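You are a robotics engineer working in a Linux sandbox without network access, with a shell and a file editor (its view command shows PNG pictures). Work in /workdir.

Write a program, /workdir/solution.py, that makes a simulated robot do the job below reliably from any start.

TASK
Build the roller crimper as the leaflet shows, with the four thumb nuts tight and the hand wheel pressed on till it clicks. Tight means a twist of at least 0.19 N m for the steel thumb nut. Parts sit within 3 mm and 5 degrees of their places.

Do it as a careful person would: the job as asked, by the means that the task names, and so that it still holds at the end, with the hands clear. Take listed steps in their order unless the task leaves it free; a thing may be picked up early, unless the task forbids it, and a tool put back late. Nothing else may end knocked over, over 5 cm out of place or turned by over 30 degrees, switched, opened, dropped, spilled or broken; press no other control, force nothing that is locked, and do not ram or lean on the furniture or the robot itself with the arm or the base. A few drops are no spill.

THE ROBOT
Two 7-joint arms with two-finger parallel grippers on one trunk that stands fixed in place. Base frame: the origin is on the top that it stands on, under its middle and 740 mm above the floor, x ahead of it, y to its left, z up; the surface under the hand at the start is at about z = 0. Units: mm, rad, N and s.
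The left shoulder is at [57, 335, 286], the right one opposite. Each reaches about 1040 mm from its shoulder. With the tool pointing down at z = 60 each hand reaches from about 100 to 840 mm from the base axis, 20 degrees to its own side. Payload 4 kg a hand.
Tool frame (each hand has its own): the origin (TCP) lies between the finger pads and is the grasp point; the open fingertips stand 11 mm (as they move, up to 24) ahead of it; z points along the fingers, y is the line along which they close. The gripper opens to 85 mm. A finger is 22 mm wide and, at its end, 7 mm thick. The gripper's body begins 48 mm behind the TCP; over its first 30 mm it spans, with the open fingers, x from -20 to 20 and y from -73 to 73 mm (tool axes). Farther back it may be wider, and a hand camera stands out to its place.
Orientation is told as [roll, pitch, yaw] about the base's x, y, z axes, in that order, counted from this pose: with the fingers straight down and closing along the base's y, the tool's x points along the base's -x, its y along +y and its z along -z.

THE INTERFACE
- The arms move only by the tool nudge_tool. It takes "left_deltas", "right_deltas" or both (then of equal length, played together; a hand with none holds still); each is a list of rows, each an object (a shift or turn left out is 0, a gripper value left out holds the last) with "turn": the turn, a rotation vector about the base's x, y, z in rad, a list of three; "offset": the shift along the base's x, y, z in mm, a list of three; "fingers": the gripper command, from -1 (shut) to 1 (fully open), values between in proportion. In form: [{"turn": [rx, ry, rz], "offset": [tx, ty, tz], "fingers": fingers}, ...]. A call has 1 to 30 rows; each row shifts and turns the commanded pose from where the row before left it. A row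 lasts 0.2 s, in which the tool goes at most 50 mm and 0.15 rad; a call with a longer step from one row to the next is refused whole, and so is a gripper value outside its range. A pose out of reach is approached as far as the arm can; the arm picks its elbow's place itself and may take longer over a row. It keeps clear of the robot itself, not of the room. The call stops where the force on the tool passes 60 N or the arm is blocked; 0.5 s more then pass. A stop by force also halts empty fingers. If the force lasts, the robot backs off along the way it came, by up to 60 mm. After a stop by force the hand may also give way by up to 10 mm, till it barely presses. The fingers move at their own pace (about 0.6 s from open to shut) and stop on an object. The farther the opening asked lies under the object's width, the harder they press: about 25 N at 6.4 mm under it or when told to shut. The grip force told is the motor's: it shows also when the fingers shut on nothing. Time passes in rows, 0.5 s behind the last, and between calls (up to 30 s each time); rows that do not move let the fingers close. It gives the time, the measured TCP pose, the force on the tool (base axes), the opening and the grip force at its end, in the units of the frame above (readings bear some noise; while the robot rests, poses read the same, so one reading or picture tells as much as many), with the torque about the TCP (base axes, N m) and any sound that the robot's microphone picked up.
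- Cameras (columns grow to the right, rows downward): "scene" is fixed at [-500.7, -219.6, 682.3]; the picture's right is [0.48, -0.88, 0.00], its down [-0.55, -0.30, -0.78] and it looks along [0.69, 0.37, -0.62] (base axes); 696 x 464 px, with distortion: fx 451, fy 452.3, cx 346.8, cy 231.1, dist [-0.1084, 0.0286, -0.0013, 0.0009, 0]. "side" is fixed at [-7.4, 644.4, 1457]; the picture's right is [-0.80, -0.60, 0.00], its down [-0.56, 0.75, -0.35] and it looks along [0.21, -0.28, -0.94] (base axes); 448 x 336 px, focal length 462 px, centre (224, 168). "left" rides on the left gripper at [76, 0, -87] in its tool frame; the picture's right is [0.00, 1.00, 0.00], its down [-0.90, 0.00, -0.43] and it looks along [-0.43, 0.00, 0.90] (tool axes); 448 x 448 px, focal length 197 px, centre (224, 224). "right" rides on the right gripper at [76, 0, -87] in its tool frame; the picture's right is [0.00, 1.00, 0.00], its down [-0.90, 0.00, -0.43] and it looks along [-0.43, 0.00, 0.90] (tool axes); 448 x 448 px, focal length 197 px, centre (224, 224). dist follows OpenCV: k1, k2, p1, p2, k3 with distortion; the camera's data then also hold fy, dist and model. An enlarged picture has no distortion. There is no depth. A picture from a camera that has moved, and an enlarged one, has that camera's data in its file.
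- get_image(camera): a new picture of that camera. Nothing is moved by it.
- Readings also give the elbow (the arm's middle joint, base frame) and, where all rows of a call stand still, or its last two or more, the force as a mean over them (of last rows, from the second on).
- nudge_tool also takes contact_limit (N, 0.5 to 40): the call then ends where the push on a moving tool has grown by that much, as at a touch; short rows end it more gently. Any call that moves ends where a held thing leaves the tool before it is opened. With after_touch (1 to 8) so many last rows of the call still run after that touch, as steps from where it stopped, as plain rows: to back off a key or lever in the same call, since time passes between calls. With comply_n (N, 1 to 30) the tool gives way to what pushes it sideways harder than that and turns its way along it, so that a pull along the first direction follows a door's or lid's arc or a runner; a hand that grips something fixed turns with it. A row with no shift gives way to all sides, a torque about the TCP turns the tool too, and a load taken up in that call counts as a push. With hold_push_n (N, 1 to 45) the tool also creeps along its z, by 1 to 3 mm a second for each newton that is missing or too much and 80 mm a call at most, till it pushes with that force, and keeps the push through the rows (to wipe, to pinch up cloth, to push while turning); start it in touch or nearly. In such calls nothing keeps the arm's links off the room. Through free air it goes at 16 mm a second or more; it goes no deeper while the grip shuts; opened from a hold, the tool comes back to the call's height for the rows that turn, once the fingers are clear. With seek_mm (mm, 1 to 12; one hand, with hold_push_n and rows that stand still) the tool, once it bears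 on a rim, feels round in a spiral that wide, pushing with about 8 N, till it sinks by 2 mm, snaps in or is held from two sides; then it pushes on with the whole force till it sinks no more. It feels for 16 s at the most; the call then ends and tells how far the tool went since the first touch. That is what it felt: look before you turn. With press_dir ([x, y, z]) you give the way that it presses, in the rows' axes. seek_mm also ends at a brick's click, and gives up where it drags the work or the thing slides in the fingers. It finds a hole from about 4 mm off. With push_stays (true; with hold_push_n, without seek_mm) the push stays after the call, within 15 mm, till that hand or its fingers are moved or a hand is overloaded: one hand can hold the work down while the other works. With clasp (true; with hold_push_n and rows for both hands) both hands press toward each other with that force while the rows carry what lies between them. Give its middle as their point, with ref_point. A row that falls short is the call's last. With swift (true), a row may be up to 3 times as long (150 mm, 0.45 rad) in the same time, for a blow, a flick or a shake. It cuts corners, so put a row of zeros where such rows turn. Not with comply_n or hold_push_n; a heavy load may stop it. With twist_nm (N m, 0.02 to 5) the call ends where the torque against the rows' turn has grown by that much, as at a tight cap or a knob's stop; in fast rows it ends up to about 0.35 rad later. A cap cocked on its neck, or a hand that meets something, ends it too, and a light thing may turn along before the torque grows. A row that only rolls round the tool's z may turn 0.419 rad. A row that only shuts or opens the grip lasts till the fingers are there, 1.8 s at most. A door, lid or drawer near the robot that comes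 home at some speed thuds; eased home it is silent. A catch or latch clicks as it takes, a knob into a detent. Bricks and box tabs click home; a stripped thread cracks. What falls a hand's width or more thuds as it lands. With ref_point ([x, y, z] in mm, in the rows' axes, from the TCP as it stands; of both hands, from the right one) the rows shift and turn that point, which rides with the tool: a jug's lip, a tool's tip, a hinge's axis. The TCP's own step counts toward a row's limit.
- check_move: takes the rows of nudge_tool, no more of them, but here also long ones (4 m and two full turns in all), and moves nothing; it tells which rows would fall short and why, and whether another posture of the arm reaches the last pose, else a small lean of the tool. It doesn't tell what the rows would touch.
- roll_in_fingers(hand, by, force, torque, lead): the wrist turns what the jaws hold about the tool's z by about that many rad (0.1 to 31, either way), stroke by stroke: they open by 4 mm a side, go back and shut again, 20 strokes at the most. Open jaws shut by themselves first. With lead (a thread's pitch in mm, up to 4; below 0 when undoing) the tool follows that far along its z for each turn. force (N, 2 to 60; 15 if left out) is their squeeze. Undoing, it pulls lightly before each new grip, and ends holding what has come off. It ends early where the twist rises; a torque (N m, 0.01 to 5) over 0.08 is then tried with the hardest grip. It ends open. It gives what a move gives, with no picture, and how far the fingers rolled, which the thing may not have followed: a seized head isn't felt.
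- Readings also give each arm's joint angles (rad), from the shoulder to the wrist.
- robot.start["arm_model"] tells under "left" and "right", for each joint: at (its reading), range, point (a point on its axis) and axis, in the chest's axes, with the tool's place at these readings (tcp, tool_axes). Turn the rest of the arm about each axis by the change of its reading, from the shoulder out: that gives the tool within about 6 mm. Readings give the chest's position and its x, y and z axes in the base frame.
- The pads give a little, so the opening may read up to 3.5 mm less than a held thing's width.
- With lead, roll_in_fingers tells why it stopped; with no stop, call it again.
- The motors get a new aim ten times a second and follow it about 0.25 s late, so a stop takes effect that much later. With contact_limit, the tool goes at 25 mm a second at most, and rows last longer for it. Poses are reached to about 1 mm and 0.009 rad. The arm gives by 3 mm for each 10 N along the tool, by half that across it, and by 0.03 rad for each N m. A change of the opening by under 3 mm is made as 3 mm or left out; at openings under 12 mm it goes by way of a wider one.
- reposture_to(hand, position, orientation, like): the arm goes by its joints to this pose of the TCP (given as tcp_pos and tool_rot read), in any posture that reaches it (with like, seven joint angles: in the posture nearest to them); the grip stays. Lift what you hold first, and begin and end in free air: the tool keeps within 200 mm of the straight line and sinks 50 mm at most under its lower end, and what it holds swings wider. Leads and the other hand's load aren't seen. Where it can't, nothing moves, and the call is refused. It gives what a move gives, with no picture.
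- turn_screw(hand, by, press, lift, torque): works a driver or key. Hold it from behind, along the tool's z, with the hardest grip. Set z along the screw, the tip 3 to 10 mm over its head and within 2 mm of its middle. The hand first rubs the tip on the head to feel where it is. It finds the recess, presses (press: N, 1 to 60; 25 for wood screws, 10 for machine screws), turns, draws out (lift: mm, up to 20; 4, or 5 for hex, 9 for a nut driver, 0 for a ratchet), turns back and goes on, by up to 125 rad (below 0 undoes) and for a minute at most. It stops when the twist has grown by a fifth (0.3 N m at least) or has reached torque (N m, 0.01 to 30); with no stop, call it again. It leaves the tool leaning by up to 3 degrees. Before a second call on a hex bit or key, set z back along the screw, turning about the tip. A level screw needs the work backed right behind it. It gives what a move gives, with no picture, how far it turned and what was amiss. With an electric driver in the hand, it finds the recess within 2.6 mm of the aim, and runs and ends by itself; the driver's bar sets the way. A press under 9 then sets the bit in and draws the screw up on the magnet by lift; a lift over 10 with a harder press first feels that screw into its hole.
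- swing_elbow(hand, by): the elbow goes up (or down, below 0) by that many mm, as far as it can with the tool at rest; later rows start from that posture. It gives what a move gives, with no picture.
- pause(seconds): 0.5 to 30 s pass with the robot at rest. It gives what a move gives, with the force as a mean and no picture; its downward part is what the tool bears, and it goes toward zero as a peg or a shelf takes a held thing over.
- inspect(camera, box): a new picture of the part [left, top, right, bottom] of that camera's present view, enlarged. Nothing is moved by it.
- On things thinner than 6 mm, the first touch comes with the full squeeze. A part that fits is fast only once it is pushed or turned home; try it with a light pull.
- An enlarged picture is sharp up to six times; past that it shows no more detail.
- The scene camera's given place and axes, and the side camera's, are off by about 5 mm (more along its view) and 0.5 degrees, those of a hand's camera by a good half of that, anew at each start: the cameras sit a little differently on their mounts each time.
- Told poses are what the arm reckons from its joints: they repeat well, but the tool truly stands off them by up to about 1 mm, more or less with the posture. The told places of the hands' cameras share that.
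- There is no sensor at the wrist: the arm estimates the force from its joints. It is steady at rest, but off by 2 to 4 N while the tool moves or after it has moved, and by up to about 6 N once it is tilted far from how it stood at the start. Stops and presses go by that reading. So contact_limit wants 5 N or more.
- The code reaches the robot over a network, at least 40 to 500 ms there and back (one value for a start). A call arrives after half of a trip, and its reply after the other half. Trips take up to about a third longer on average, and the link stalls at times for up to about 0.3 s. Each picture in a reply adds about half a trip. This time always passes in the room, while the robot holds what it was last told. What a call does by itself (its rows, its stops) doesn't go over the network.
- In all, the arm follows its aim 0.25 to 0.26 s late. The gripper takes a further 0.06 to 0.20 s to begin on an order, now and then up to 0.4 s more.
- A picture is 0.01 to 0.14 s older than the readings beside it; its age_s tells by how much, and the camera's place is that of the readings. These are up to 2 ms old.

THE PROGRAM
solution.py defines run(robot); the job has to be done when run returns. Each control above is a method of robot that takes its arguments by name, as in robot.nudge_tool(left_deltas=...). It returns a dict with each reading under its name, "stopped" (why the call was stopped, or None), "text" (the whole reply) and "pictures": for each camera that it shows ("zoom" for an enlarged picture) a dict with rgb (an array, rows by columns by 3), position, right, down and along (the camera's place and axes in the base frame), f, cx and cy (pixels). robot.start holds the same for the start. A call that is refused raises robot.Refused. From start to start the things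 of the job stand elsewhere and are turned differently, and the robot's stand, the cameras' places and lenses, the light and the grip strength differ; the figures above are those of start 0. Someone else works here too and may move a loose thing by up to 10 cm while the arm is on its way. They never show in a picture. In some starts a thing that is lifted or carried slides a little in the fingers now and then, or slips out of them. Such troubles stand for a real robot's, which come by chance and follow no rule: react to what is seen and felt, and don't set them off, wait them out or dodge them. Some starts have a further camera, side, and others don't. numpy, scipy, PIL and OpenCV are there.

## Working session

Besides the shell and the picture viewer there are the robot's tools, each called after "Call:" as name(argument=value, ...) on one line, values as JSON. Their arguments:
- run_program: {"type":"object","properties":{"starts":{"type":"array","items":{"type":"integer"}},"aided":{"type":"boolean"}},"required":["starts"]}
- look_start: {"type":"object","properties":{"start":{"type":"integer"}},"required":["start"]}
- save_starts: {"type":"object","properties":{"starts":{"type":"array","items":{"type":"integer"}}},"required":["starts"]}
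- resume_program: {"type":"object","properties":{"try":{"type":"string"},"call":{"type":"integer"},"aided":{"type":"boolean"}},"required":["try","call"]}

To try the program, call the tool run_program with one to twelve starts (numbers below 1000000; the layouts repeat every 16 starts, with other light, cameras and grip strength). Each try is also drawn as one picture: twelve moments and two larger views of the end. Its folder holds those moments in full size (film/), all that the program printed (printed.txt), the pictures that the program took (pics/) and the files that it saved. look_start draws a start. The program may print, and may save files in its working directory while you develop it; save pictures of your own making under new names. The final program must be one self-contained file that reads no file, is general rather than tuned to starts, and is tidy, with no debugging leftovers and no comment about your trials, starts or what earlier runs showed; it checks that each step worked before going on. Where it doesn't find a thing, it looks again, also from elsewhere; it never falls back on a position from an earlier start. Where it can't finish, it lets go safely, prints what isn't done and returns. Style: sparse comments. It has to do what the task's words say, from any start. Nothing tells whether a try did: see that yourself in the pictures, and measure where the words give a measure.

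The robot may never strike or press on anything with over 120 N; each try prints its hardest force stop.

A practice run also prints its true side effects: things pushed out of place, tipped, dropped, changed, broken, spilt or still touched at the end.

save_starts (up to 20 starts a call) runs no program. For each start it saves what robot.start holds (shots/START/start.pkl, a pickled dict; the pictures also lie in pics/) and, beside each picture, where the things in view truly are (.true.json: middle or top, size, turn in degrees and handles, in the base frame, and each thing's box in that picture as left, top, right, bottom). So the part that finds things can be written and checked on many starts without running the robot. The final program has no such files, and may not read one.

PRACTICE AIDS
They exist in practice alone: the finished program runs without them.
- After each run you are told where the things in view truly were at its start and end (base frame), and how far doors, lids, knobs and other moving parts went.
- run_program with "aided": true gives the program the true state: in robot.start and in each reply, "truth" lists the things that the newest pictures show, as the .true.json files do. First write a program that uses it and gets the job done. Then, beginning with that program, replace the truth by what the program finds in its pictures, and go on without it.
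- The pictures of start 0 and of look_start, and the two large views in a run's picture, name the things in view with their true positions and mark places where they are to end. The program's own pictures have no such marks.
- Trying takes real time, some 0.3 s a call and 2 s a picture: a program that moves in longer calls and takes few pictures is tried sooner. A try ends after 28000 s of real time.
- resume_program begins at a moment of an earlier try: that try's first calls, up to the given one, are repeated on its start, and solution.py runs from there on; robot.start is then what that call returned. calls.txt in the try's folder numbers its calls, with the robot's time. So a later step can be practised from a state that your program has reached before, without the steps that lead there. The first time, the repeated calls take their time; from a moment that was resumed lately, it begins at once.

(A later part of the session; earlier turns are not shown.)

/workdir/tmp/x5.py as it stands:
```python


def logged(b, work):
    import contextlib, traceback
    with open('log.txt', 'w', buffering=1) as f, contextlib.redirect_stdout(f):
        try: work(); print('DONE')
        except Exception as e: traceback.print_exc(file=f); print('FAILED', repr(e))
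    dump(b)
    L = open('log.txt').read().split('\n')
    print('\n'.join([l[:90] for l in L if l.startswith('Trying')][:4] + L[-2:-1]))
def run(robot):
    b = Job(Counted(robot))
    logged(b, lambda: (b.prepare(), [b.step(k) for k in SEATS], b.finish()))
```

Call:
run_program(starts=[211,206])

```text
start 211: the program ran to its end; ended at 390 s after 185 calls; force stops 3, the hardest at 63 N; side effects: none; picture: runs/058_start211/film.png
truly, at the start (base frame, mm): lower bearing block middle [163.0, -280.0, 13.0], turned 25.0 degrees; lower bearing block middle [113.0, -30.0, 13.0], turned -93.0 degrees; plain roller middle [266.0, 344.0, 23.0], turned -98.0 degrees; double bearing block middle [105.0, 144.0, 15.0], turned -138.0 degrees; double bearing block middle [386.0, -286.0, 15.0], turned -32.0 degrees; drive roller middle [318.0, 417.0, 23.0], turned -93.0 degrees; bearing cap middle [133.0, -181.0, 14.0], turned -69.0 degrees; bearing cap middle [544.0, -116.0, 14.0], turned -123.0 degrees; spring bush middle [291.0, -79.0, 8.0], turned 105.0 degrees; spring bush middle [245.0, -69.0, 8.0], turned -33.0 degrees; spring bush middle [60.0, -260.0, 8.0], turned -76.0 degrees; spring bush middle [460.0, -164.0, 8.0], turned 16.0 degrees; feed table middle [211.0, 633.0, 20.0], turned -177.0 degrees; depth stop middle [113.0, 496.0, 26.0], turned -2.0 degrees; steel thumb nut middle [36.0, -177.0, 7.0], turned 112.0 degrees; steel thumb nut middle [342.0, -65.0, 7.0], turned -98.0 degrees
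truly, at the end (base frame, mm): lower bearing block middle [269.0, 273.0, 23.0], turned 90.0 degrees; lower bearing block middle [268.0, 28.0, 23.0], turned -90.0 degrees; plain roller middle [268.0, 150.0, 35.0], turned 180.0 degrees; double bearing block middle [269.0, 273.0, 51.0], turned 90.0 degrees; double bearing block middle [268.0, 28.0, 51.0], turned -90.0 degrees; drive roller middle [268.0, 140.0, 65.0], turned 180.0 degrees; bearing cap middle [133.0, -181.0, 14.0], turned -69.0 degrees; bearing cap middle [544.0, -116.0, 14.0], turned -123.0 degrees; spring bush middle [291.0, -79.0, 8.0], turned 105.0 degrees; spring bush middle [245.0, -69.0, 8.0], turned -33.0 degrees; spring bush middle [60.0, -260.0, 8.0], turned -76.0 degrees; spring bush middle [460.0, -164.0, 8.0], turned 16.0 degrees; feed table middle [211.0, 633.0, 20.0], turned -177.0 degrees; depth stop middle [113.0, 496.0, 26.0], turned -2.0 degrees; steel thumb nut middle [36.0, -177.0, 7.0], turned 112.0 degrees; steel thumb nut middle [342.0, -65.0, 7.0], turned -98.0 degrees
DONE

start 206: the program ran to its end; ended at 300 s after 152 calls; force stops 3, the hardest at 64 N; side effects: none; picture: runs/058_start206/film.png
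truly, at the start (base frame, mm): lower bearing block middle [478.0, -264.0, 13.0], turned 94.0 degrees; lower bearing block middle [240.0, 184.0, 13.0], turned 102.0 degrees; plain roller middle [362.0, 361.0, 23.0], turned -91.0 degrees; double bearing block middle [399.0, -373.0, 15.0], turned 138.0 degrees; double bearing block middle [430.0, -200.0, 15.0], turned -81.0 degrees; drive roller middle [397.0, 425.0, 23.0], turned -88.0 degrees; bearing cap middle [533.0, -182.0, 14.0], turned -141.0 degrees; bearing cap middle [80.0, -220.0, 14.0], turned -2.0 degrees; spring bush middle [490.0, -91.0, 8.0], turned 90.0 degrees; spring bush middle [194.0, 119.0, 8.0], turned -30.0 degrees; spring bush middle [484.0, 222.0, 8.0], turned -18.0 degrees; spring bush middle [373.0, -112.0, 8.0], turned 121.0 degrees; feed table middle [394.0, 504.0, 20.0], turned -2.0 degrees; depth stop middle [219.0, 583.0, 26.0], turned 72.0 degrees; steel thumb nut middle [367.0, -38.0, 7.0], turned 104.0 degrees; steel thumb nut middle [316.0, -113.0, 7.0], turned 41.0 degrees
truly, at the end (base frame, mm): lower bearing block middle [368.0, 272.0, 23.0], turned 90.0 degrees; lower bearing block middle [369.0, 27.0, 23.0], turned 90.0 degrees; plain roller middle [369.0, 150.0, 35.0], turned -180.0 degrees; double bearing block middle [368.0, 272.0, 51.0], turned 90.0 degrees; double bearing block middle [368.0, 27.0, 51.0], turned -90.0 degrees; drive roller middle [368.0, 140.0, 65.0], turned 180.0 degrees; bearing cap middle [533.0, -182.0, 14.0], turned -141.0 degrees; bearing cap middle [80.0, -220.0, 14.0], turned -2.0 degrees; spring bush middle [490.0, -91.0, 8.0], turned 90.0 degrees; spring bush middle [194.0, 119.0, 8.0], turned -30.0 degrees; spring bush middle [484.0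, 222.0, 8.0], turned -18.0 degrees; spring bush middle [373.0, -112.0, 8.0], turned 121.0 degrees; feed table middle [394.0, 504.0, 20.0], turned -2.0 degrees; depth stop middle [219.0, 583.0, 26.0], turned 72.0 degrees; steel thumb nut middle [367.0, -38.0, 7.0], turned 104.0 degrees; steel thumb nut middle [316.0, -113.0, 7.0], turned 41.0 degrees
DONE
```

```bash
cd /workdir && ls && wc -l src/*.py && ls runs | tail -8 && cat final.sh build.sh resume.sh
```

```text
build.sh
final.sh
pics
resume.sh
runs
shots
solution.py
src
start0
tmp
   263 src/10_base.py
   208 src/20_parts.py
   327 src/30_vision.py
   264 src/40_find.py
   170 src/50_arm.py
   195 src/60_bench.py
   244 src/65_survey.py
   289 src/70_handle.py
   292 src/80_job.py
  2252 total
052_start206
053_start206
054_start206
055_start206
056_start206
057_start208
058_start206
058_start211
#!/bin/bash
# the program without its development lines
cd /workdir; cat src/*.py | grep -v '#dbg' > solution.py; python3 -c "compile(open('solution.py').read(),'s','exec')" && wc -l solution.py
#!/bin/bash
# usage: build.sh [dev files appended]
cd /workdir; cat src/*.py "$@" > solution.py; python3 -c "compile(open('solution.py').read(),'s','exec')" && wc -l solution.py
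#!/bin/bash
# usage: resume.sh run call devfile   -> embeds saved state
cd /workdir; python3 - "$1" "$2" > tmp/_state.py <<'EOP'
import pickle,sys
print("\nCALL = %s\nSTATE = pickle.loads(bytes.fromhex('%s'))"%(sys.argv[2],pickle.dumps(pickle.load(open(f'runs/{sys.argv[1]}/states.pkl','rb'))[int(sys.argv[2])]).hex()))
EOP
./build.sh tmp/dbg.py tmp/_state.py tmp/x5.py "${@:3}"
```

```bash
cd /workdir && for d in runs/058*; do echo == $d; ls $d; grep -n -i -E "stop|shove|follow|jostl" $d/log.txt | head -30; done; cat tmp/x9.py
```

```text
== runs/058_start206
calls.txt
film
film.png
log.pkl
log.txt
pics
printed.txt
solution.py
states.pkl
12:   STOP 87.4 err [0. 0. 0.] [0. 0. 0.] z 145.3 F [1.2 0.9 0.7] w 17.9 stopped in row 7 (right hand): the force on the tool changed by as much as was asked; the commanded pose now l 
13:   insert 0.0 0.0 left [ 0.14 -0.33 96.37] 87.4 err [0. 0. 0.] [0. 0. 0.] z 145.3 F [1.2 0.9 0.7] w 17.9 stopped in row 7 (right hand): the force on the tool changed by as much as was asked; the commanded pose now l 
14:   STOP 88.9 err [0. 0. 0.] [ 0. -0. -0.] z 144.7 F [ 0.5  1.3 -1.6] w 17.9 stopped in row 4 (right hand): the force on the tool changed by as much as was asked; the commanded pose now l 
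15:     on [ 0.09 -0.43 95.78] 88.9 err [0. 0. 0.] [ 0. -0. -0.] z 144.7 F [ 0.5  1.3 -1.6] w 17.9 stopped in row 4 (right hand): the force on the tool changed by as much as was asked; the commanded pose now l 
26:   STOP 127.9 err [0. 0. 0.] [0. 0. 0.] z 144.7 F [ 1.3  0.8 -1.1] w 17.9 stopped in row 8 (right hand): the force on the tool changed by as much as was asked; the commanded pose now l 
27:   insert 0.0 0.0 left [-0.55 -0.05 95.38] 127.9 err [0. 0. 0.] [0. 0. 0.] z 144.7 F [ 1.3  0.8 -1.1] w 17.9 stopped in row 8 (right hand): the force on the tool changed by as much as was asked; the commanded pose now l 
39:   STOP 171.0 err [0. 0. 0.] [0. 0. 0.] z 52.0 F [-1.1  1.2 -2.8] w 29.2 stopped in row 6 (left hand): the force on the tool changed by as much as was asked; the commanded pose now li 
40:   insert 0.0 left [-0.16  0.52  0.28] 171.0 err [0. 0. 0.] [0. 0. 0.] z 52.0 F [-1.1  1.2 -2.8] w 29.2 stopped in row 6 (left hand): the force on the tool changed by as much as was asked; the commanded pose now li 
41:   STOP 174.6 err [0. 0. 0.] [-0. -0. -0.] z 54.4 F [-1.1  1.3 -4. ] w 29.2 stopped in row 7 (left hand): the force on the tool changed by as much as was asked; the commanded pose now li 
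42:     end 1.8 174.6 err [0. 0. 0.] [-0. -0. -0.] z 54.4 F [-1.1  1.3 -4. ] w 29.2 stopped in row 7 (left hand): the force on the tool changed by as much as was asked; the commanded pose now li 
43:   STOP 178.7 err [0. 0. 0.] [ 0.  0. -0.] z 55.6 F [ 0.  -1.2 -3.6] w 29.2 stopped in row 9 (left hand): the force on the tool changed by as much as was asked; the commanded pose now li 
44:     end -3.3 178.7 err [0. 0. 0.] [ 0.  0. -0.] z 55.6 F [ 0.  -1.2 -3.6] w 29.2 stopped in row 9 (left hand): the force on the tool changed by as much as was asked; the commanded pose now li 
47:   STOP 193.8 err [0. 0. 0.] [-0. -0. -0.] z 78.5 F [ 0.4  1.4 -0.8] w 2.0 stopped in row 6 (right hand): the force on the tool passed its limit at 60 N (the readings are from after the ['stops so far: 1, the hardest at 60 N']
48:   STOP 197.0 err [0. 0. 0.] [ 0. -0. -0.] z 70.2 F [ 0.   2.9 -2.3] w 0.0 stopped in row 13 (right hand): the force on the tool passed its limit at 64 N (the readings are from after th ['stops so far: 2, the hardest at 64 N']
49:   shoved 197.0 err [0. 0. 0.] [ 0. -0. -0.] z 70.2 F [ 0.   2.9 -2.3] w 0.0 stopped in row 13 (right hand): the force on the tool passed its limit at 64 N (the readings are from after th ['stops so far: 2, the hardest at 64 N']
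50:   STOP 198.1 err [0. 0. 0.] [-0. -0.  0.] z 69.8 F [ 0.4 -1.3 -0.9] w 0.0 stopped in row 2 (right hand): the force on the tool passed its limit at 60 N (the readings are from after the ['stops so far: 3, the hardest at 64 N']
55:   shut 213.9 err [1.1 0.1 0.7] [ 3. -5. -0.] z 43.4 F [ 0.6  0.4 -0.6] w 17.9  ['stops so far: 3, the hardest at 64 N']
59:   insert 0.0 0.0 left [ 0.29  0.57 -0.49] 226.7 err [1.  0.9 1. ] [-3. -9. -6.] z 79.3 F [-1.3 -0.2  1.8] w 17.9  ['stops so far: 3, the hardest at 64 N']
64:   shut 239.0 err [-0.5  0.3  0.3] [-2. -5. -3.] z 43.0 F [-0.5  0.4  0.5] w 17.9  ['stops so far: 3, the hardest at 64 N']
68:   insert 0.0 0.0 left [ 0.07  0.03 -0.52] 254.7 err [-0.1  0.7  2. ] [-6. -3. -3.] z 79.2 F [1.5 0.1 2.4] w 17.9  ['stops so far: 3, the hardest at 64 N']
73:   shut 270.6 err [-0.  -0.   0.4] [-7. -0. -6.] z 39.5 F [-0.3  0.1  0.9] w 29.2  ['stops so far: 3, the hardest at 64 N']
77:   insert 0.0 left [ 0.33  0.53 -0.9 ] 285.2 err [0.1 0.2 0.8] [  2.   4. -10.] z 81.8 F [ 0.4  0.4 -3. ] w 29.2  ['stops so far: 3, the hardest at 64 N']
78:   STOP 289.1 err [0. 0. 0.] [-0.  0. -0.] z 84.5 F [ 0.5  0.8 -3.8] w 29.2 stopped in row 9 (left hand): the force on the tool changed by as much as was asked; the commanded pose now li ['stops so far: 3, the hardest at 64 N']
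79:     end 1.5 289.1 err [0. 0. 0.] [-0.  0. -0.] z 84.5 F [ 0.5  0.8 -3.8] w 29.2 stopped in row 9 (left hand): the force on the tool changed by as much as was asked; the commanded pose now li ['stops so far: 3, the hardest at 64 N']
80:   STOP 293.2 err [0. 0. 0.] [-0. -0.  0.] z 85.4 F [-0.2 -1.6 -4. ] w 29.2 stopped in row 11 (left hand): the force on the tool changed by as much as was asked; the commanded pose now l ['stops so far: 3, the hardest at 64 N']
81:     end -3.4 293.2 err [0. 0. 0.] [-0. -0.  0.] z 85.4 F [-0.2 -1.6 -4. ] w 29.2 stopped in row 11 (left hand): the force on the tool changed by as much as was asked; the commanded pose now l ['stops so far: 3, the hardest at 64 N']
82:     seated [-0.24  0.54 -1.  ] 296.6 err [ 0.1 -0.4  0.9] [-2.  5.  1.] z 81.7 F [-0.6 -0.3 -1.4] w 29.2  ['stops so far: 3, the hardest at 64 N']
== runs/058_start211
calls.txt
film
film.png
log.pkl
log.txt
pics
printed.txt
solution.py
states.pkl
14:   STOP 120.5 err [0. 0. 0.] [ 0. -0. -0.] z 165.5 F [ 0.2  0.1 -1.3] w 18.1 stopped in row 4 (left hand): the force on the tool changed by as much as was asked; the commanded pose now li 
15:   insert 0.0 0.0 left [ -0.5   -0.7  109.23] 120.5 err [0. 0. 0.] [ 0. -0. -0.] z 165.5 F [ 0.2  0.1 -1.3] w 18.1 stopped in row 4 (left hand): the force on the tool changed by as much as was asked; the commanded pose now li 
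16:   STOP 122.7 err [0. 0. 0.] [ 0. -0. -0.] z 151.7 F [-0.6  0.   0.9] w 18.1 stopped in row 8 (left hand): the force on the tool changed by as much as was asked; the commanded pose now li 
17:     on [-0.6  -0.8  95.43] 122.7 err [0. 0. 0.] [ 0. -0. -0.] z 151.7 F [-0.6  0.   0.9] w 18.1 stopped in row 8 (left hand): the force on the tool changed by as much as was asked; the commanded pose now li 
26:   STOP 172.6 err [0. 0. 0.] [ 0. -0. -0.] z 39.1 F [-1.7  0.5  1.9] w 18.1 stopped in row 9 (right hand): the force on the tool changed by as much as was asked; the commanded pose now l 
27:   set down 0.7 172.6 err [0. 0. 0.] [ 0. -0. -0.] z 39.1 F [-1.7  0.5  1.9] w 18.1 stopped in row 9 (right hand): the force on the tool changed by as much as was asked; the commanded pose now l 
35:   STOP 203.0 err [0. 0. 0.] [-0. -0. -0.] z 143.7 F [-1.   0.   0.1] w 18.1 stopped in row 8 (right hand): the force on the tool changed by as much as was asked; the commanded pose now l 
36:   insert 0.0 0.0 left [-0.02  0.18 95.72] 203.0 err [0. 0. 0.] [-0. -0. -0.] z 143.7 F [-1.   0.   0.1] w 18.1 stopped in row 8 (right hand): the force on the tool changed by as much as was asked; the commanded pose now l 
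48:   STOP 248.2 err [0. 0. 0.] [ 0.  0. -0.] z 54.1 F [-0.5 -1.6 -2.6] w 29.2 stopped in row 6 (left hand): the force on the tool changed by as much as was asked; the commanded pose now li 
49:   insert 0.0 left [-0.42 -0.66  0.88] 248.2 err [0. 0. 0.] [ 0.  0. -0.] z 54.1 F [-0.5 -1.6 -2.6] w 29.2 stopped in row 6 (left hand): the force on the tool changed by as much as was asked; the commanded pose now li 
50:   STOP 251.3 err [0. 0. 0.] [-0. -0. -0.] z 57.4 F [-0.5 -1.6 -4. ] w 29.2 stopped in row 5 (left hand): the force on the tool changed by as much as was asked; the commanded pose now li 
51:     end 0.2 251.3 err [0. 0. 0.] [-0. -0. -0.] z 57.4 F [-0.5 -1.6 -4. ] w 29.2 stopped in row 5 (left hand): the force on the tool changed by as much as was asked; the commanded pose now li 
53:   STOP 258.9 err [0. 0. 0.] [-0.  0. -0.] z 54.0 F [-0.5  0.1 -2.1] w 29.2 stopped in row 5 (left hand): the force on the tool changed by as much as was asked; the commanded pose now li 
54:     seated [-2.42 -0.15  0.78] 258.9 err [0. 0. 0.] [-0.  0. -0.] z 54.0 F [-0.5  0.1 -2.1] w 29.2 stopped in row 5 (left hand): the force on the tool changed by as much as was asked; the commanded pose now li 
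56:   STOP 270.3 err [0. 0. 0.] [ 0. -0.  0.] z 79.1 F [-0.5  0.5  1.6] w 0.0 stopped in row 6 (right hand): the force on the tool passed its limit at 60 N (the readings are from after the ['stops so far: 1, the hardest at 60 N']
57:   STOP 273.2 err [0. 0. 0.] [-0. -0. -0.] z 74.5 F [-0.4  0.5  0.4] w 0.0 stopped in row 12 (right hand): the force on the tool passed its limit at 63 N (the readings are from after th ['stops so far: 2, the hardest at 63 N']
58:   shoved 273.2 err [0. 0. 0.] [-0. -0. -0.] z 74.5 F [-0.4  0.5  0.4] w 0.0 stopped in row 12 (right hand): the force on the tool passed its limit at 63 N (the readings are from after th ['stops so far: 2, the hardest at 63 N']
59:   STOP 274.2 err [0. 0. 0.] [0. 0. 0.] z 62.4 F [-0.5  2.  -0.9] w 0.0 stopped in row 2 (right hand): the force on the tool passed its limit at 60 N (the readings are from after the ['stops so far: 3, the hardest at 63 N']
64:   shut 293.2 err [ 0.5  0.2 -0. ] [ 1. -3. -0.] z 42.7 F [-0.9  0.8  1.1] w 18.1  ['stops so far: 3, the hardest at 63 N']
68:   STOP 304.8 err [0. 0. 0.] [0. 0. 0.] z 149.1 F [-1.1  1.   0.1] w 18.1 stopped in row 7 (right hand): the force on the tool changed by as much as was asked; the commanded pose now l ['stops so far: 3, the hardest at 63 N']
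69:   insert 0.0 0.0 left [ 0.03 -0.15 69.56] 304.8 err [0. 0. 0.] [0. 0. 0.] z 149.1 F [-1.1  1.   0.1] w 18.1 stopped in row 7 (right hand): the force on the tool changed by as much as was asked; the commanded pose now l ['stops so far: 3, the hardest at 63 N']
70:     on [ 0.09 -0.15  0.46] 310.2 err [0.  0.  1.5] [-0. -2.  0.] z 80.0 F [-0.9  1.1  0.3] w 18.1  ['stops so far: 3, the hardest at 63 N']
75:   shut 324.8 err [-0.2  0.9  0.8] [ 3. -2. -1.] z 44.5 F [-1.9  0.9  0.2] w 18.1  ['stops so far: 3, the hardest at 63 N']
79:   insert 0.0 0.0 left [-0.14 -0.2  -0.52] 340.5 err [-0.1  0.7  1.9] [-3. -4.  1.] z 80.6 F [-1.   0.1  4.2] w 18.1  ['stops so far: 3, the hardest at 63 N']
86:   shut 361.9 err [ 0.  -0.1  0.6] [ 2. -0. -4.] z 39.7 F [-0.1 -1.   0.5] w 29.2  ['stops so far: 3, the hardest at 63 N']
90:   insert 0.0 left [ 0.04  0.53 -0.58] 375.7 err [0.1 0.6 1.6] [ 4. -0. -3.] z 82.0 F [-0.3 -1.4 -0.7] w 29.2  ['stops so far: 3, the hardest at 63 N']
91:   STOP 379.3 err [0. 0. 0.] [-0. -0. -0.] z 85.0 F [-0.8 -1.8 -5.1] w 29.2 stopped in row 7 (left hand): the force on the tool changed by as much as was asked; the commanded pose now li ['stops so far: 3, the hardest at 63 N']
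92:     end -0.0 379.3 err [0. 0. 0.] [-0. -0. -0.] z 85.0 F [-0.8 -1.8 -5.1] w 29.2 stopped in row 7 (left hand): the force on the tool changed by as much as was asked; the commanded pose now li ['stops so far: 3, the hardest at 63 N']
93:     end -5.3 383.3 err [ 0.3 -1.7  0.6] [-4.  1. -7.] z 85.6 F [-0.5 -4.6 -5. ] w 29.2  ['stops so far: 3, the hardest at 63 N']
94:     seated [-2.26  0.72 -0.38] 386.7 err [ 0.2 -0.4  1.2] [ 0.  2. -4.] z 82.2 F [-1.5 -1.5 -3.9] w 29.2  ['stops so far: 3, the hardest at 63 N']
def shove(b, way):
    """dev: pushes the plate along the table with a fingertip at a fitted block"""
    arm = b.arms[1]
    p = carry(b.plate, (160, 50, 0))
    T = facing(arm.side, p + (fingertip(0) + 3) * EZ)
    b.travel(arm, shift(z=170) @ T, 0); arm.line(T)
    arm.line(shift(*-way * b.plate[:3, 0]) @ T, 3); tell(arm, 'shoved')
    arm.line(T); arm.line(shift(z=170) @ T)
def run(robot):
    b = Job(Counted(robot))
    def work():
        b.prepare(); b.step(LOWER); b.step(PLAIN)
        shove(b, 22); b.jostled = True
        b.step(DOUBLE); b.step(DRIVE)
    logged(b, work)
```

```bash
cd /workdir && cat src/10_base.py src/20_parts.py
```

```text
"""Builds the roller crimper of the leaflet with two arms and their hand cameras.

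Poses are 4 x 4 matrices in mm. The plate's frame has its origin on the table under the middle of
the four studs, x toward the hand wheel's end and y toward the leaflet.
"""
import itertools
from collections import namedtuple
from contextlib import contextmanager, suppress
from dataclasses import dataclass
from functools import cached_property, lru_cache

import cv2
import numpy as np
from scipy.sparse.csgraph import dijkstra
from scipy.spatial.transform import Rotation

inv = np.linalg.inv
norm = np.linalg.norm
EX, EY, EZ = np.eye(3)
CLOCK = np.arange(12) * np.pi / 6


class Trouble(Exception):
    """A step did not work."""


class Astray(Trouble):
    """A part is not where it should be; place is where it was last."""

    def __init__(self, message, place):
        super().__init__(message)
        self.place = place


class Lost(Trouble):
    """A part is nowhere to be seen, or out of reach."""


# ---------------------------------------------------------------- geometry

def pose(p=(0, 0, 0), R=np.eye(3)):
    T = np.eye(4)
    T[:3, :3], T[:3, 3] = R, p
    return T


def shift(x=0., y=0., z=0.):
    return pose((x, y, z))


def turn(vector):
    return pose(R=cv2.Rodrigues(np.array(vector, float))[0])


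def twist(x):
    return pose(x[:3]) @ turn(x[3:])


def rotvec(T):
    return Rotation.from_matrix(T[:3, :3]).as_rotvec()


def carry(T, points):
    return np.asarray(points, float) @ T[:3, :3].T + T[:3, 3]


def unit(v):
    return v / np.maximum(norm(v, axis=-1, keepdims=True), 1e-9)


def ramp(v, low, high):
    return np.clip((v - low) / (high - low), 0, 1)


def about(point, T):
    """The motion T with its turn taken about a point."""
    return pose(point) @ T @ pose(-np.asarray(point))


def gap(A, B):
    """Distance and angle between two poses."""
    return norm(A[:3, 3] - B[:3, 3]), norm(rotvec(A @ inv(B)))


def blend(A, B, k):
    R = turn(k * rotvec(B @ inv(A)))[:3, :3] @ A[:3, :3]
    return pose(A[:3, 3] + k * (B[:3, 3] - A[:3, 3]), R)


def grid(*axes):
    return np.stack(np.meshgrid(*axes, indexing='ij'), -1).reshape(-1, len(axes)).astype(float)


# A solid is (pose, half sizes, radius of the edges along its z): a box or a cylinder.

def box(centre, half, radius=0.):
    return pose(centre), np.array(half, float), radius


def rod(a, b, radius):
    a, b = np.array(a, float), np.array(b, float)
    z = unit(b - a)
    x = unit(np.cross(EY if abs(z[1]) < .9 else EX, z))
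    T = pose((a + b) / 2, np.column_stack([x, np.cross(z, x), z]))
    return T, np.array([radius, radius, norm(b - a) / 2]), radius


def moved(T, solids):
    return [(T @ S, half, radius) for S, half, radius in solids]


def depths(local, half, radius):
    """Signed distances to a solid of points in its own frame."""
    x, y, z = np.moveaxis(np.abs(local) - half, -1, 0)
    x, y = x + radius, y + radius
    side = np.sqrt(np.maximum(x, 0) ** 2 + np.maximum(y, 0) ** 2) + np.minimum(np.maximum(x, y), 0) - radius
    return np.sqrt(np.maximum(side, 0) ** 2 + np.maximum(z, 0) ** 2) + np.minimum(np.maximum(side, z), 0)


def distance(solids, points):
    """Signed distance from each point to the nearest solid."""
    return np.min([depths((points - T[:3, 3]) @ T[:3, :3], half, radius) for T, half, radius in solids], 0)


def hidden(solids, eye, points, grow=0.):
    """Which points have a solid between them and the eye."""
    out = np.zeros(len(points), bool)
    for T, half, radius in solids:
        o, d = (eye - T[:3, 3]) @ T[:3, :3], (points - eye) @ T[:3, :3] + 1e-9
        a, b = (-half - grow - o) / d, (half + grow - o) / d
        near, far = np.minimum(a, b), np.maximum(a, b)
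        near, far = np.maximum(near.max(1), 0), np.minimum(far.min(1), 1)
        hit = near < far
        if radius:
            k = np.clip(-(d[:, :2] @ o[:2]) / (d[:, :2] ** 2).sum(1), near, far)
            hit &= norm(o[:2] + k[:, None] * d[:, :2], axis=1) < radius + grow
        out |= hit
    return out


def at_height(ray, z):
    """Where a line of sight (origin, direction) is at this height."""
    origin, way = ray
    return origin + np.multiply.outer((z - origin[2]) / way[2], way)


def hull_points(solid, grow=0.):
    T, half, radius = solid
    if not radius:
        return carry(T, grid(*[(-h, h) for h in half + grow]))
    angles, r, h = np.arange(16) * np.pi / 8, radius + grow, half[2] + grow
    return carry(T, [(r * np.cos(a), r * np.sin(a), z) for a in angles for z in (-h, h)])


def beads(solids):
    """Spheres (x, y, z, r) that fill the solids."""
    out = []
    for T, half, radius in solids:
        r = radius if radius and half[2] > radius / 3 else min(half.min(), 14)
        spans = np.maximum(half - r, 0)
        points = grid(*[np.linspace(-s, s, int(np.ceil(2 * s / max(r, 6) - .15)) + 1) if s > 1 else [0]
                        for s in spans])
        out.append(np.c_[carry(T, points), np.full(len(points), r)])
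    return np.vstack(out)


def spacing(solids, spheres, T=np.eye(4)):
    """The least gap between the solids and the spheres, these carried by T."""
    frames, halves, radii = (np.array(column) for column in zip(*solids))
    points, sizes = carry(T, spheres[:, :3]), spheres[:, 3]
    middle = points.mean(0)
    bounds = depths(np.einsum('ni,nij->nj', middle - frames[:, :3, 3], frames[:, :3, :3]), halves, radii)
    bounds -= (norm(points - middle, axis=1) + sizes).max()
    low, high = (points - sizes[:, None]).min(0), (points + sizes[:, None]).max(0)
    outside = np.abs(frames[:, :3, 3] - (low + high) / 2) - (high - low) / 2 - \
        np.einsum('nij,nj->ni', np.abs(frames[:, :3, :3]), halves)
    bounds, least = np.maximum(bounds, outside.max(1)), np.inf
    for i in np.argsort(bounds):
        if bounds[i] >= least:
            break
        least = min(least, (depths((points - frames[i, :3, 3]) @ frames[i, :3, :3], halves[i], radii[i]) - sizes).min())
    return least


# ---------------------------------------------------------------- the robot's build

DOWN = pose(R=np.diag([-1., 1, -1]))
UPPER_ARM, FOREARM, WRIST = 420.8, 314.3, 309.5
SHOULDERS = {'left': np.array([60, 330, 285.8]), 'right': np.array([60, -330, 285.8])}
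JOINT_SIGNS = {'left': np.array([-1, 1, 1, 1, 1, 1, 1]), 'right': np.array([1, 1, -1, 1, -1, 1, -1])}
JOINT_LIMITS = np.array([2.95, 2.1, 3, 2.47, 2, 1.98, 2.8])
LENS = pose((76.4, 0, -86.8), np.column_stack([EY, unit(np.array([-.9028, 0, -.43])),
                                               unit(np.array([-.43, 0, .9028]))]))
FOCAL, PIXELS = 196.6, 448
POST = [rod((0, 0, 0), (0, 0, 92), 49), box((-18, 0, 101), (96, 31, 14)), rod((-82, 0, 88), (-82, 0, 128), 33),
        rod((0, 0, 110), (-170, 0, 730), 19), rod((-168, 0, 720), (-168, 0, 890), 23),
        box((-130, 0, 850), (70, 110, 65))]


def column(side):
    x, y, z = SHOULDERS[side]
    return [rod((x, y, 0), (x, y, z + 45), 47), box((x - 40, y, 45), (18, 30, 45))]


def fingertip(width):
    """How far the fingertips stand ahead of the TCP."""
    return np.interp(width, [0, 17, 30, 42, 53, 64, 75, 85], [24, 24.3, 23.6, 22.4, 20.6, 18.1, 14.8, 11])


def fingers(width):
    tip, w = fingertip(width), width / 2
    solids = [box((0, 0, -76), (20, 42, 28))]
    for s in (-1, 1):
        solids += [box((0, s * (w + 3.5), tip - 19), (11, 3.5, 19)), box((0, s * (w + 8), tip - 25), (9, 5.5, 19)),
                   box((0, s * (w + 16), tip - 52), (14, 16, 11)),
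                   box((0, s * (46 + .13 * width), -68), (14, 19, 24))]
        root, end = np.array([0, 13.2 * s, -77.5]), np.array([0, s * (w + 7.7), tip - 44.5])
        solids.append((pose((root + end) / 2, np.column_stack([EX, np.cross(unit(end - root), EX), unit(end - root)])),
                       np.array([19.5, 6, norm(end - root) / 2 + 6]), 0))
    return solids


def gripper(width):
    return fingers(width) + [
        rod((0, 0, -102), (0, 0, -178), 38), box((-42, 0, -101), (13, 13, 19)), box((80, 0, -99), (19, 14, 19)),
        box((52, 0, -114), (16, 9, 9)), rod((0, 0, -140), (0, 0, -355), 46), box((52, 0, -172), (28, 46, 24))]


@lru_cache(None)
def hand(width, corners=False):
    """The gripper as spheres, and as points at the corners of its fingers."""
    points = np.vstack([hull_points(solid) for solid in fingers(width)[1:]])
    return np.r_[beads(gripper(width)), np.c_[points, np.zeros(len(points))][:None if corners else 0]]


def joints(side, T):
    """Joint angles for a tool pose with the elbow up, or None out of reach."""
    w = T[:3, 3] - WRIST * T[:3, 2] - SHOULDERS[side]
    bend = (w @ w - UPPER_ARM ** 2 - FOREARM ** 2) / (2 * UPPER_ARM * FOREARM)
    if abs(bend) > .95:
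        return None
    q1, q4 = np.arctan2(w[1], w[0]), np.arccos(bend)
    q2 = np.arctan2(norm(w[:2]), w[2]) - np.arctan2(FOREARM * np.sin(q4), UPPER_ARM + FOREARM * bend)
    M = inv(turn(q1 * EZ) @ turn((q2 + q4) * EY)) @ T
    s = 1 if M[0, 2] >= 0 else -1
    return np.array([q1, q2, 0, q4, np.arctan2(s * M[1, 2], s * M[0, 2]), s * np.arccos(np.clip(M[2, 2], -1, 1)),
                     np.arctan2(-s * M[2, 1], s * M[2, 0])])


def in_reach(q):
    return q is not None and (np.abs(q) <= JOINT_LIMITS).all()


def chain(side, q):
    """Elbow and tool pose at these joint angles."""
    A = pose(SHOULDERS[side]) @ turn(q[0] * EZ) @ turn(q[1] * EY) @ turn(q[2] * EZ) @ shift(z=UPPER_ARM)
    B = A @ turn(q[3] * EY) @ shift(z=FOREARM) @ turn(q[4] * EZ) @ turn(q[5] * EY)
    return A[:3, 3], B @ turn((q[6] + np.pi) * EZ) @ shift(z=WRIST)


def links(side, elbow, T):
    wrist = T[:3, 3] - WRIST * T[:3, 2]
    return [rod(SHOULDERS[side], elbow + 45 * unit(elbow - SHOULDERS[side]), 55), rod(elbow, wrist, 50)]


# ---------------------------------------------------------------- the kit

PLATE_TOP, STUD_TOP, PIN_TOP, STUB_END = 10., 122., 24., 156.
STUDS = [(x, y) for x in (-122, 122) for y in (-25, 25)]
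PINS = [(-70, -54), (70, -54), (-50, 45), (50, 45)]
TABLETOP = box((0, 0, -50), (2000, 2000, 50))
SLAB = box((0, 0, PLATE_TOP / 2), (145, 75, PLATE_TOP / 2))
PEGS = [rod((x, y, 0), (x, y, top), 3) for places, top in ((STUDS, STUD_TOP), (PINS, PIN_TOP)) for x, y in places]
MARKS = [rod((x, -62, 0), (x, -62, PLATE_TOP), 8) for x in (-30, 0, 30)]
LEAFLET_SIZE, LEAFLET_SLOPE, LEAFLET_DEPTH = (420, 297), np.radians(60), 240
TILTS = (0, .1, -.1, .2, -.2, .3, -.3, .4, -.4, .6, -.6, .8, -.8)


@dataclass(frozen=True)
class Kind:
    """A kind of part, about its middle: x is the length or the lying axis, z is up as it is fitted.

    rest is the height of its middle as it is laid out; bite is how far the fingertips go below its top.
    """
    name: str
    count: int
    form: str
    size: tuple
    colour: str
    rest: float
    bite: float
    holes: tuple = ()
    bore: float = 3.6
    grooves: tuple = ()

    @property
    def half(self):
        return np.array(self.size) / 2

    @property
    def axis(self):
        return EZ if self.form == 'ring' else EX

    @property
    def cradled(self):
        return self.form in ('roller', 'wheel')

    def solids(self):
        if self.form == 'bar':
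            return [box((0, 0, 0), self.half)]
        return [rod(a * self.axis, b * self.axis, r) for a, b, r in self.sections()]

    def symmetries(self):
        count = 18 if self.form == 'ring' else 1 if self is DRIVE or self is WHEEL else 2
        return [turn(2 * np.pi * i / count * EZ) for i in range(count)]

    def depth(self, direction, start=0.):
        """How far its surface is from its middle, or from start, in one of its own directions."""
        k = np.arange(0, 120, .1)
        return k[np.argmax(distance(self.solids(), start + k[:, None] * direction) > -.01)]

    def face(self, up):
        """Of its own directions that can point up while it rests, the nearest to this one."""
        if self.form == 'bar':
            return np.sign(up) * (np.arange(3) == np.abs(up).argmax())
        along = up @ self.axis
        return np.sign(along) * self.axis if abs(along) > .7 else unit(up - along * self.axis)

    def turns(self, up):
        """How many quarter turns in the hand set it the right way up, when this direction points up."""
        x, y, z = self.face(up)
        if self.cradled:
            return int(abs(x) > .5)
        return 0 if z > .5 else 2 if z < -.5 or (abs(y) > .5 and self.size[0] > 70) else 1

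    def laid(self, T, level=0., up=None):
        """The pose nearest to T in which it rests on a level."""
        up = self.face(T[2, :3] if up is None else up)
        now = T[:3, :3] @ up
        R = turn(np.arccos(np.clip(now[2], -1, 1)) * unit(np.cross(now, EZ))) @ pose(R=T[:3, :3])
        return shift(*T[:2, 3], level + self.depth(-up)) @ R

    def tidy(self, T):
        """The same pose, with a roller or wheel spun about its axis till its z points up."""
        return T @ turn(-np.arctan2(T[2, 1], T[2, 2]) * EX) if self.cradled and abs(T[2, 0]) < .9 else T

    def outline(self, eye):
        return part_outline(self, eye)

    def sections(self):
        """The cylinders of a round part as (from, to, radius), the main one first."""
        x, y, z = self.half
        if self is NUT:
            return [(-3.4, z, y), (-z, 0, 7.8)]
        if self.form != 'roller':
            return [(-x, x, y)]
        shaft = [(x, 136, 5), (136, 145, 8), (145, STUB_END, 5)] if self.colour == 'gold' else [(x, 136, 5)]
        return [(-x, x, y), (-136, -x, 5)] + shaft


LOWER = Kind('lower bearing block', 2, 'bar', (70, 18, 26), 'black', 13, 12.5, (-25, 25), grooves=(1,))
DOUBLE = Kind('double bearing block', 2, 'bar', (70, 18, 30), 'white', 15, 11.5, (-25, 25), grooves=(1, -1))
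CAP = Kind('bearing cap', 2, 'bar', (70, 18, 28), 'red', 14, 10.5, (-25, 25), grooves=(-1,))
TABLE = Kind('feed table', 1, 'bar', (200, 36, 40), 'wood', 20, 12, (-70, 70), 4.4)
STOP = Kind('depth stop', 1, 'bar', (160, 18, 52), 'blue', 26, 16, (-50, 50), 4.6)
BUSH = Kind('spring bush', 4, 'ring', (16, 16, 16), 'yellow', 8, 13, (0,))
NUT = Kind('thumb nut', 4, 'ring', (25, 25, 14), 'steel', 7, 11.5, (0,), 3.3)
PLAIN = Kind('plain roller', 1, 'roller', (220, 30.5, 30.5), 'steel', 23.3, 23)
DRIVE = Kind('drive roller', 1, 'roller', (220, 30.5, 30.5), 'gold', 23.3, 23)
WHEEL = Kind('hand wheel', 1, 'wheel', (23.6, 46.2, 46.2), 'black', 30.3, 33)
CRADLE = Kind('roller cradle', 2, 'bar', (158, 34, 14), 'wood', 7, 0)
SADDLE = Kind('wheel cradle', 1, 'bar', (32, 42, 14), 'wood', 7, 0)


def block_seats(z):
    return [shift(x, 0, PLATE_TOP + z) @ turn(np.pi / 2 * EZ) for x in (-122, 122)]


def ring_seats(z):
    return [shift(x, y, PLATE_TOP + z) for x, y in STUDS]


# The leaflet's steps in their order, with the seats in the plate's frame.
SEATS = {LOWER: block_seats(13), PLAIN: [shift(z=PLATE_TOP + 26)], DOUBLE: block_seats(41),
         DRIVE: [shift(z=PLATE_TOP + 56)], CAP: block_seats(70), BUSH: ring_seats(92), NUT: ring_seats(107),
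         WHEEL: [shift(156, 0, PLATE_TOP + 56)], TABLE: [shift(0, -54, PLATE_TOP + 20)],
         STOP: [shift(0, 45, PLATE_TOP + 26)]}


@dataclass(eq=False)
class Part:
    kind: Kind
    pose: np.ndarray
    score: float = 1.
    askew: bool = False

    @property
    def upright(self):
        return not self.askew and not self.kind.turns(self.pose[2, :3])

    def solids(self):
        return moved(self.pose, self.kind.solids())

    def cradle(self):
        kind = SADDLE if self.kind is WHEEL else CRADLE
        return Part(kind, kind.laid(self.pose, 0, EZ))

    def overlaps(self, other):
        if gap(self.pose, other.pose)[0] > self.kind.half[0] + other.kind.half[0] + 20:
            return False
        return spacing(self.solids()[:1], beads(other.solids()[:1])) < -1


def closing_lines(kind, up):
    """Directions in the part's frame along which the fingers could close on it."""
    if kind.form == 'bar':
        lines = [*np.eye(3), *-np.eye(3)]
    else:
        along = abs(up @ kind.axis)
        side = unit(np.cross(up, kind.axis)) if along < .99 else EY
        count = 24 if along > .7 else 2
        lines = [carry(turn(2 * np.pi * i / count * kind.axis), side) for i in range(count)] + [kind.axis, -kind.axis]
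    return [y for y in lines if kind.depth(y) < 36 and abs(y @ up) < .72]


PADS = grid((-10, -7, -3.5, 0, 3.5, 7, 10), (-.5, .5), np.arange(-33, -2, 3))


def pinches(kind, tip, width):
    """Whether both pads bear on the part, with the fingertips at this pose in its frame."""
    gaps = distance(kind.solids(), carry(tip, PADS * [1, width, 1])).reshape(7, 2, -1)
    return gaps.min() > -1 and (gaps[1:-1].min((0, 2)) < .5).all()


def grasps(part):
    """Ways to hold a part: (tool pose in its frame, width, cost, whether it serves to lift, turn or drag it)."""
    kind, up = part.kind, part.pose[2, :3]
    for y in closing_lines(kind, up):
        z = unit(up - y * (y @ up))
        x = np.cross(y, z)
        frame, options = pose(R=np.column_stack([x, y, z])), []
        long = bool(kind.size[0] > 60 and abs(x[0]) > .5)
        end = kind.half[0] + (13 if kind.form == 'roller' else -12)
        for along in [0, 6, -6, 12, -12] + [24, -24] * long + [end, -end] * (long and kind.size[0] > 100):
            centre = along * (EX if long else x)
            width, top = 2 * kind.depth(y, centre * long), kind.depth(z, centre * long)
            low = -3 if part.askew else max(top - (kind.bite if part.upright else 22), 2.5 - top)
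            for tilt, level in itertools.product(TILTS, {low, max(low, -3), max(low, top - 7)}):
                s, c = np.sin(tilt), np.cos(tilt)
                tip = pose(centre) @ frame @ shift(-16 * s * c, 0, level + 11 * abs(s))
                cost = 3 * abs(tilt) + .25 * (level - low) + min(abs(along) * (.2 if long else .4), 15)
                options.append((tip, tilt, width, cost, 'drag' if abs(along) > 40 else 'lift'))
        for tilt in (.82, .97, 1.12, -.6, -.75):
            side, s, c = np.sign(tilt), np.sin(abs(tilt)), np.cos(tilt)
            if not part.askew and kind.turns(side * x) < kind.turns(up):
                tip = shift(side * (11 * c - min(kind.depth(x) - 2, 12)), 0, 11 * s - min(kind.depth(z) - 2, 12))
                options.append((frame @ tip, tilt, 2 * kind.depth(y), 3 * min(abs(tilt - .9), abs(tilt + .7)), 'turn'))
        for tip, tilt, width, cost, use in options:
            tip = tip @ DOWN @ turn(tilt * EY)
            if pinches(kind, tip, width):
                yield tip @ shift(z=-fingertip(width)), width, cost + 2 * (width > 60) + 4 * abs(y @ up), use


def rough_grasps(part):
    """Grasps from any side, good enough to drag a small part that has rolled against something."""
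    if part.kind.form == 'ring' and not part.upright and part.pose[2, 3] < 15:
        body = np.vstack([hull_points(solid) for solid in part.solids()])
        for yaw, tilt, back in itertools.product(np.arange(24) * np.pi / 12, (.45, -.45), (0, 3)):
            tip = shift(*part.pose[:2, 3]) @ turn(yaw * EZ) @ shift(back * np.sign(tilt), 0, 6.5)
            width = np.ptp(body @ tip[:3, 1])
            yield inv(part.pose) @ tip @ DOWN @ turn(tilt * EY) @ shift(z=-fingertip(width)), width, 15 + back, 'drag'
```

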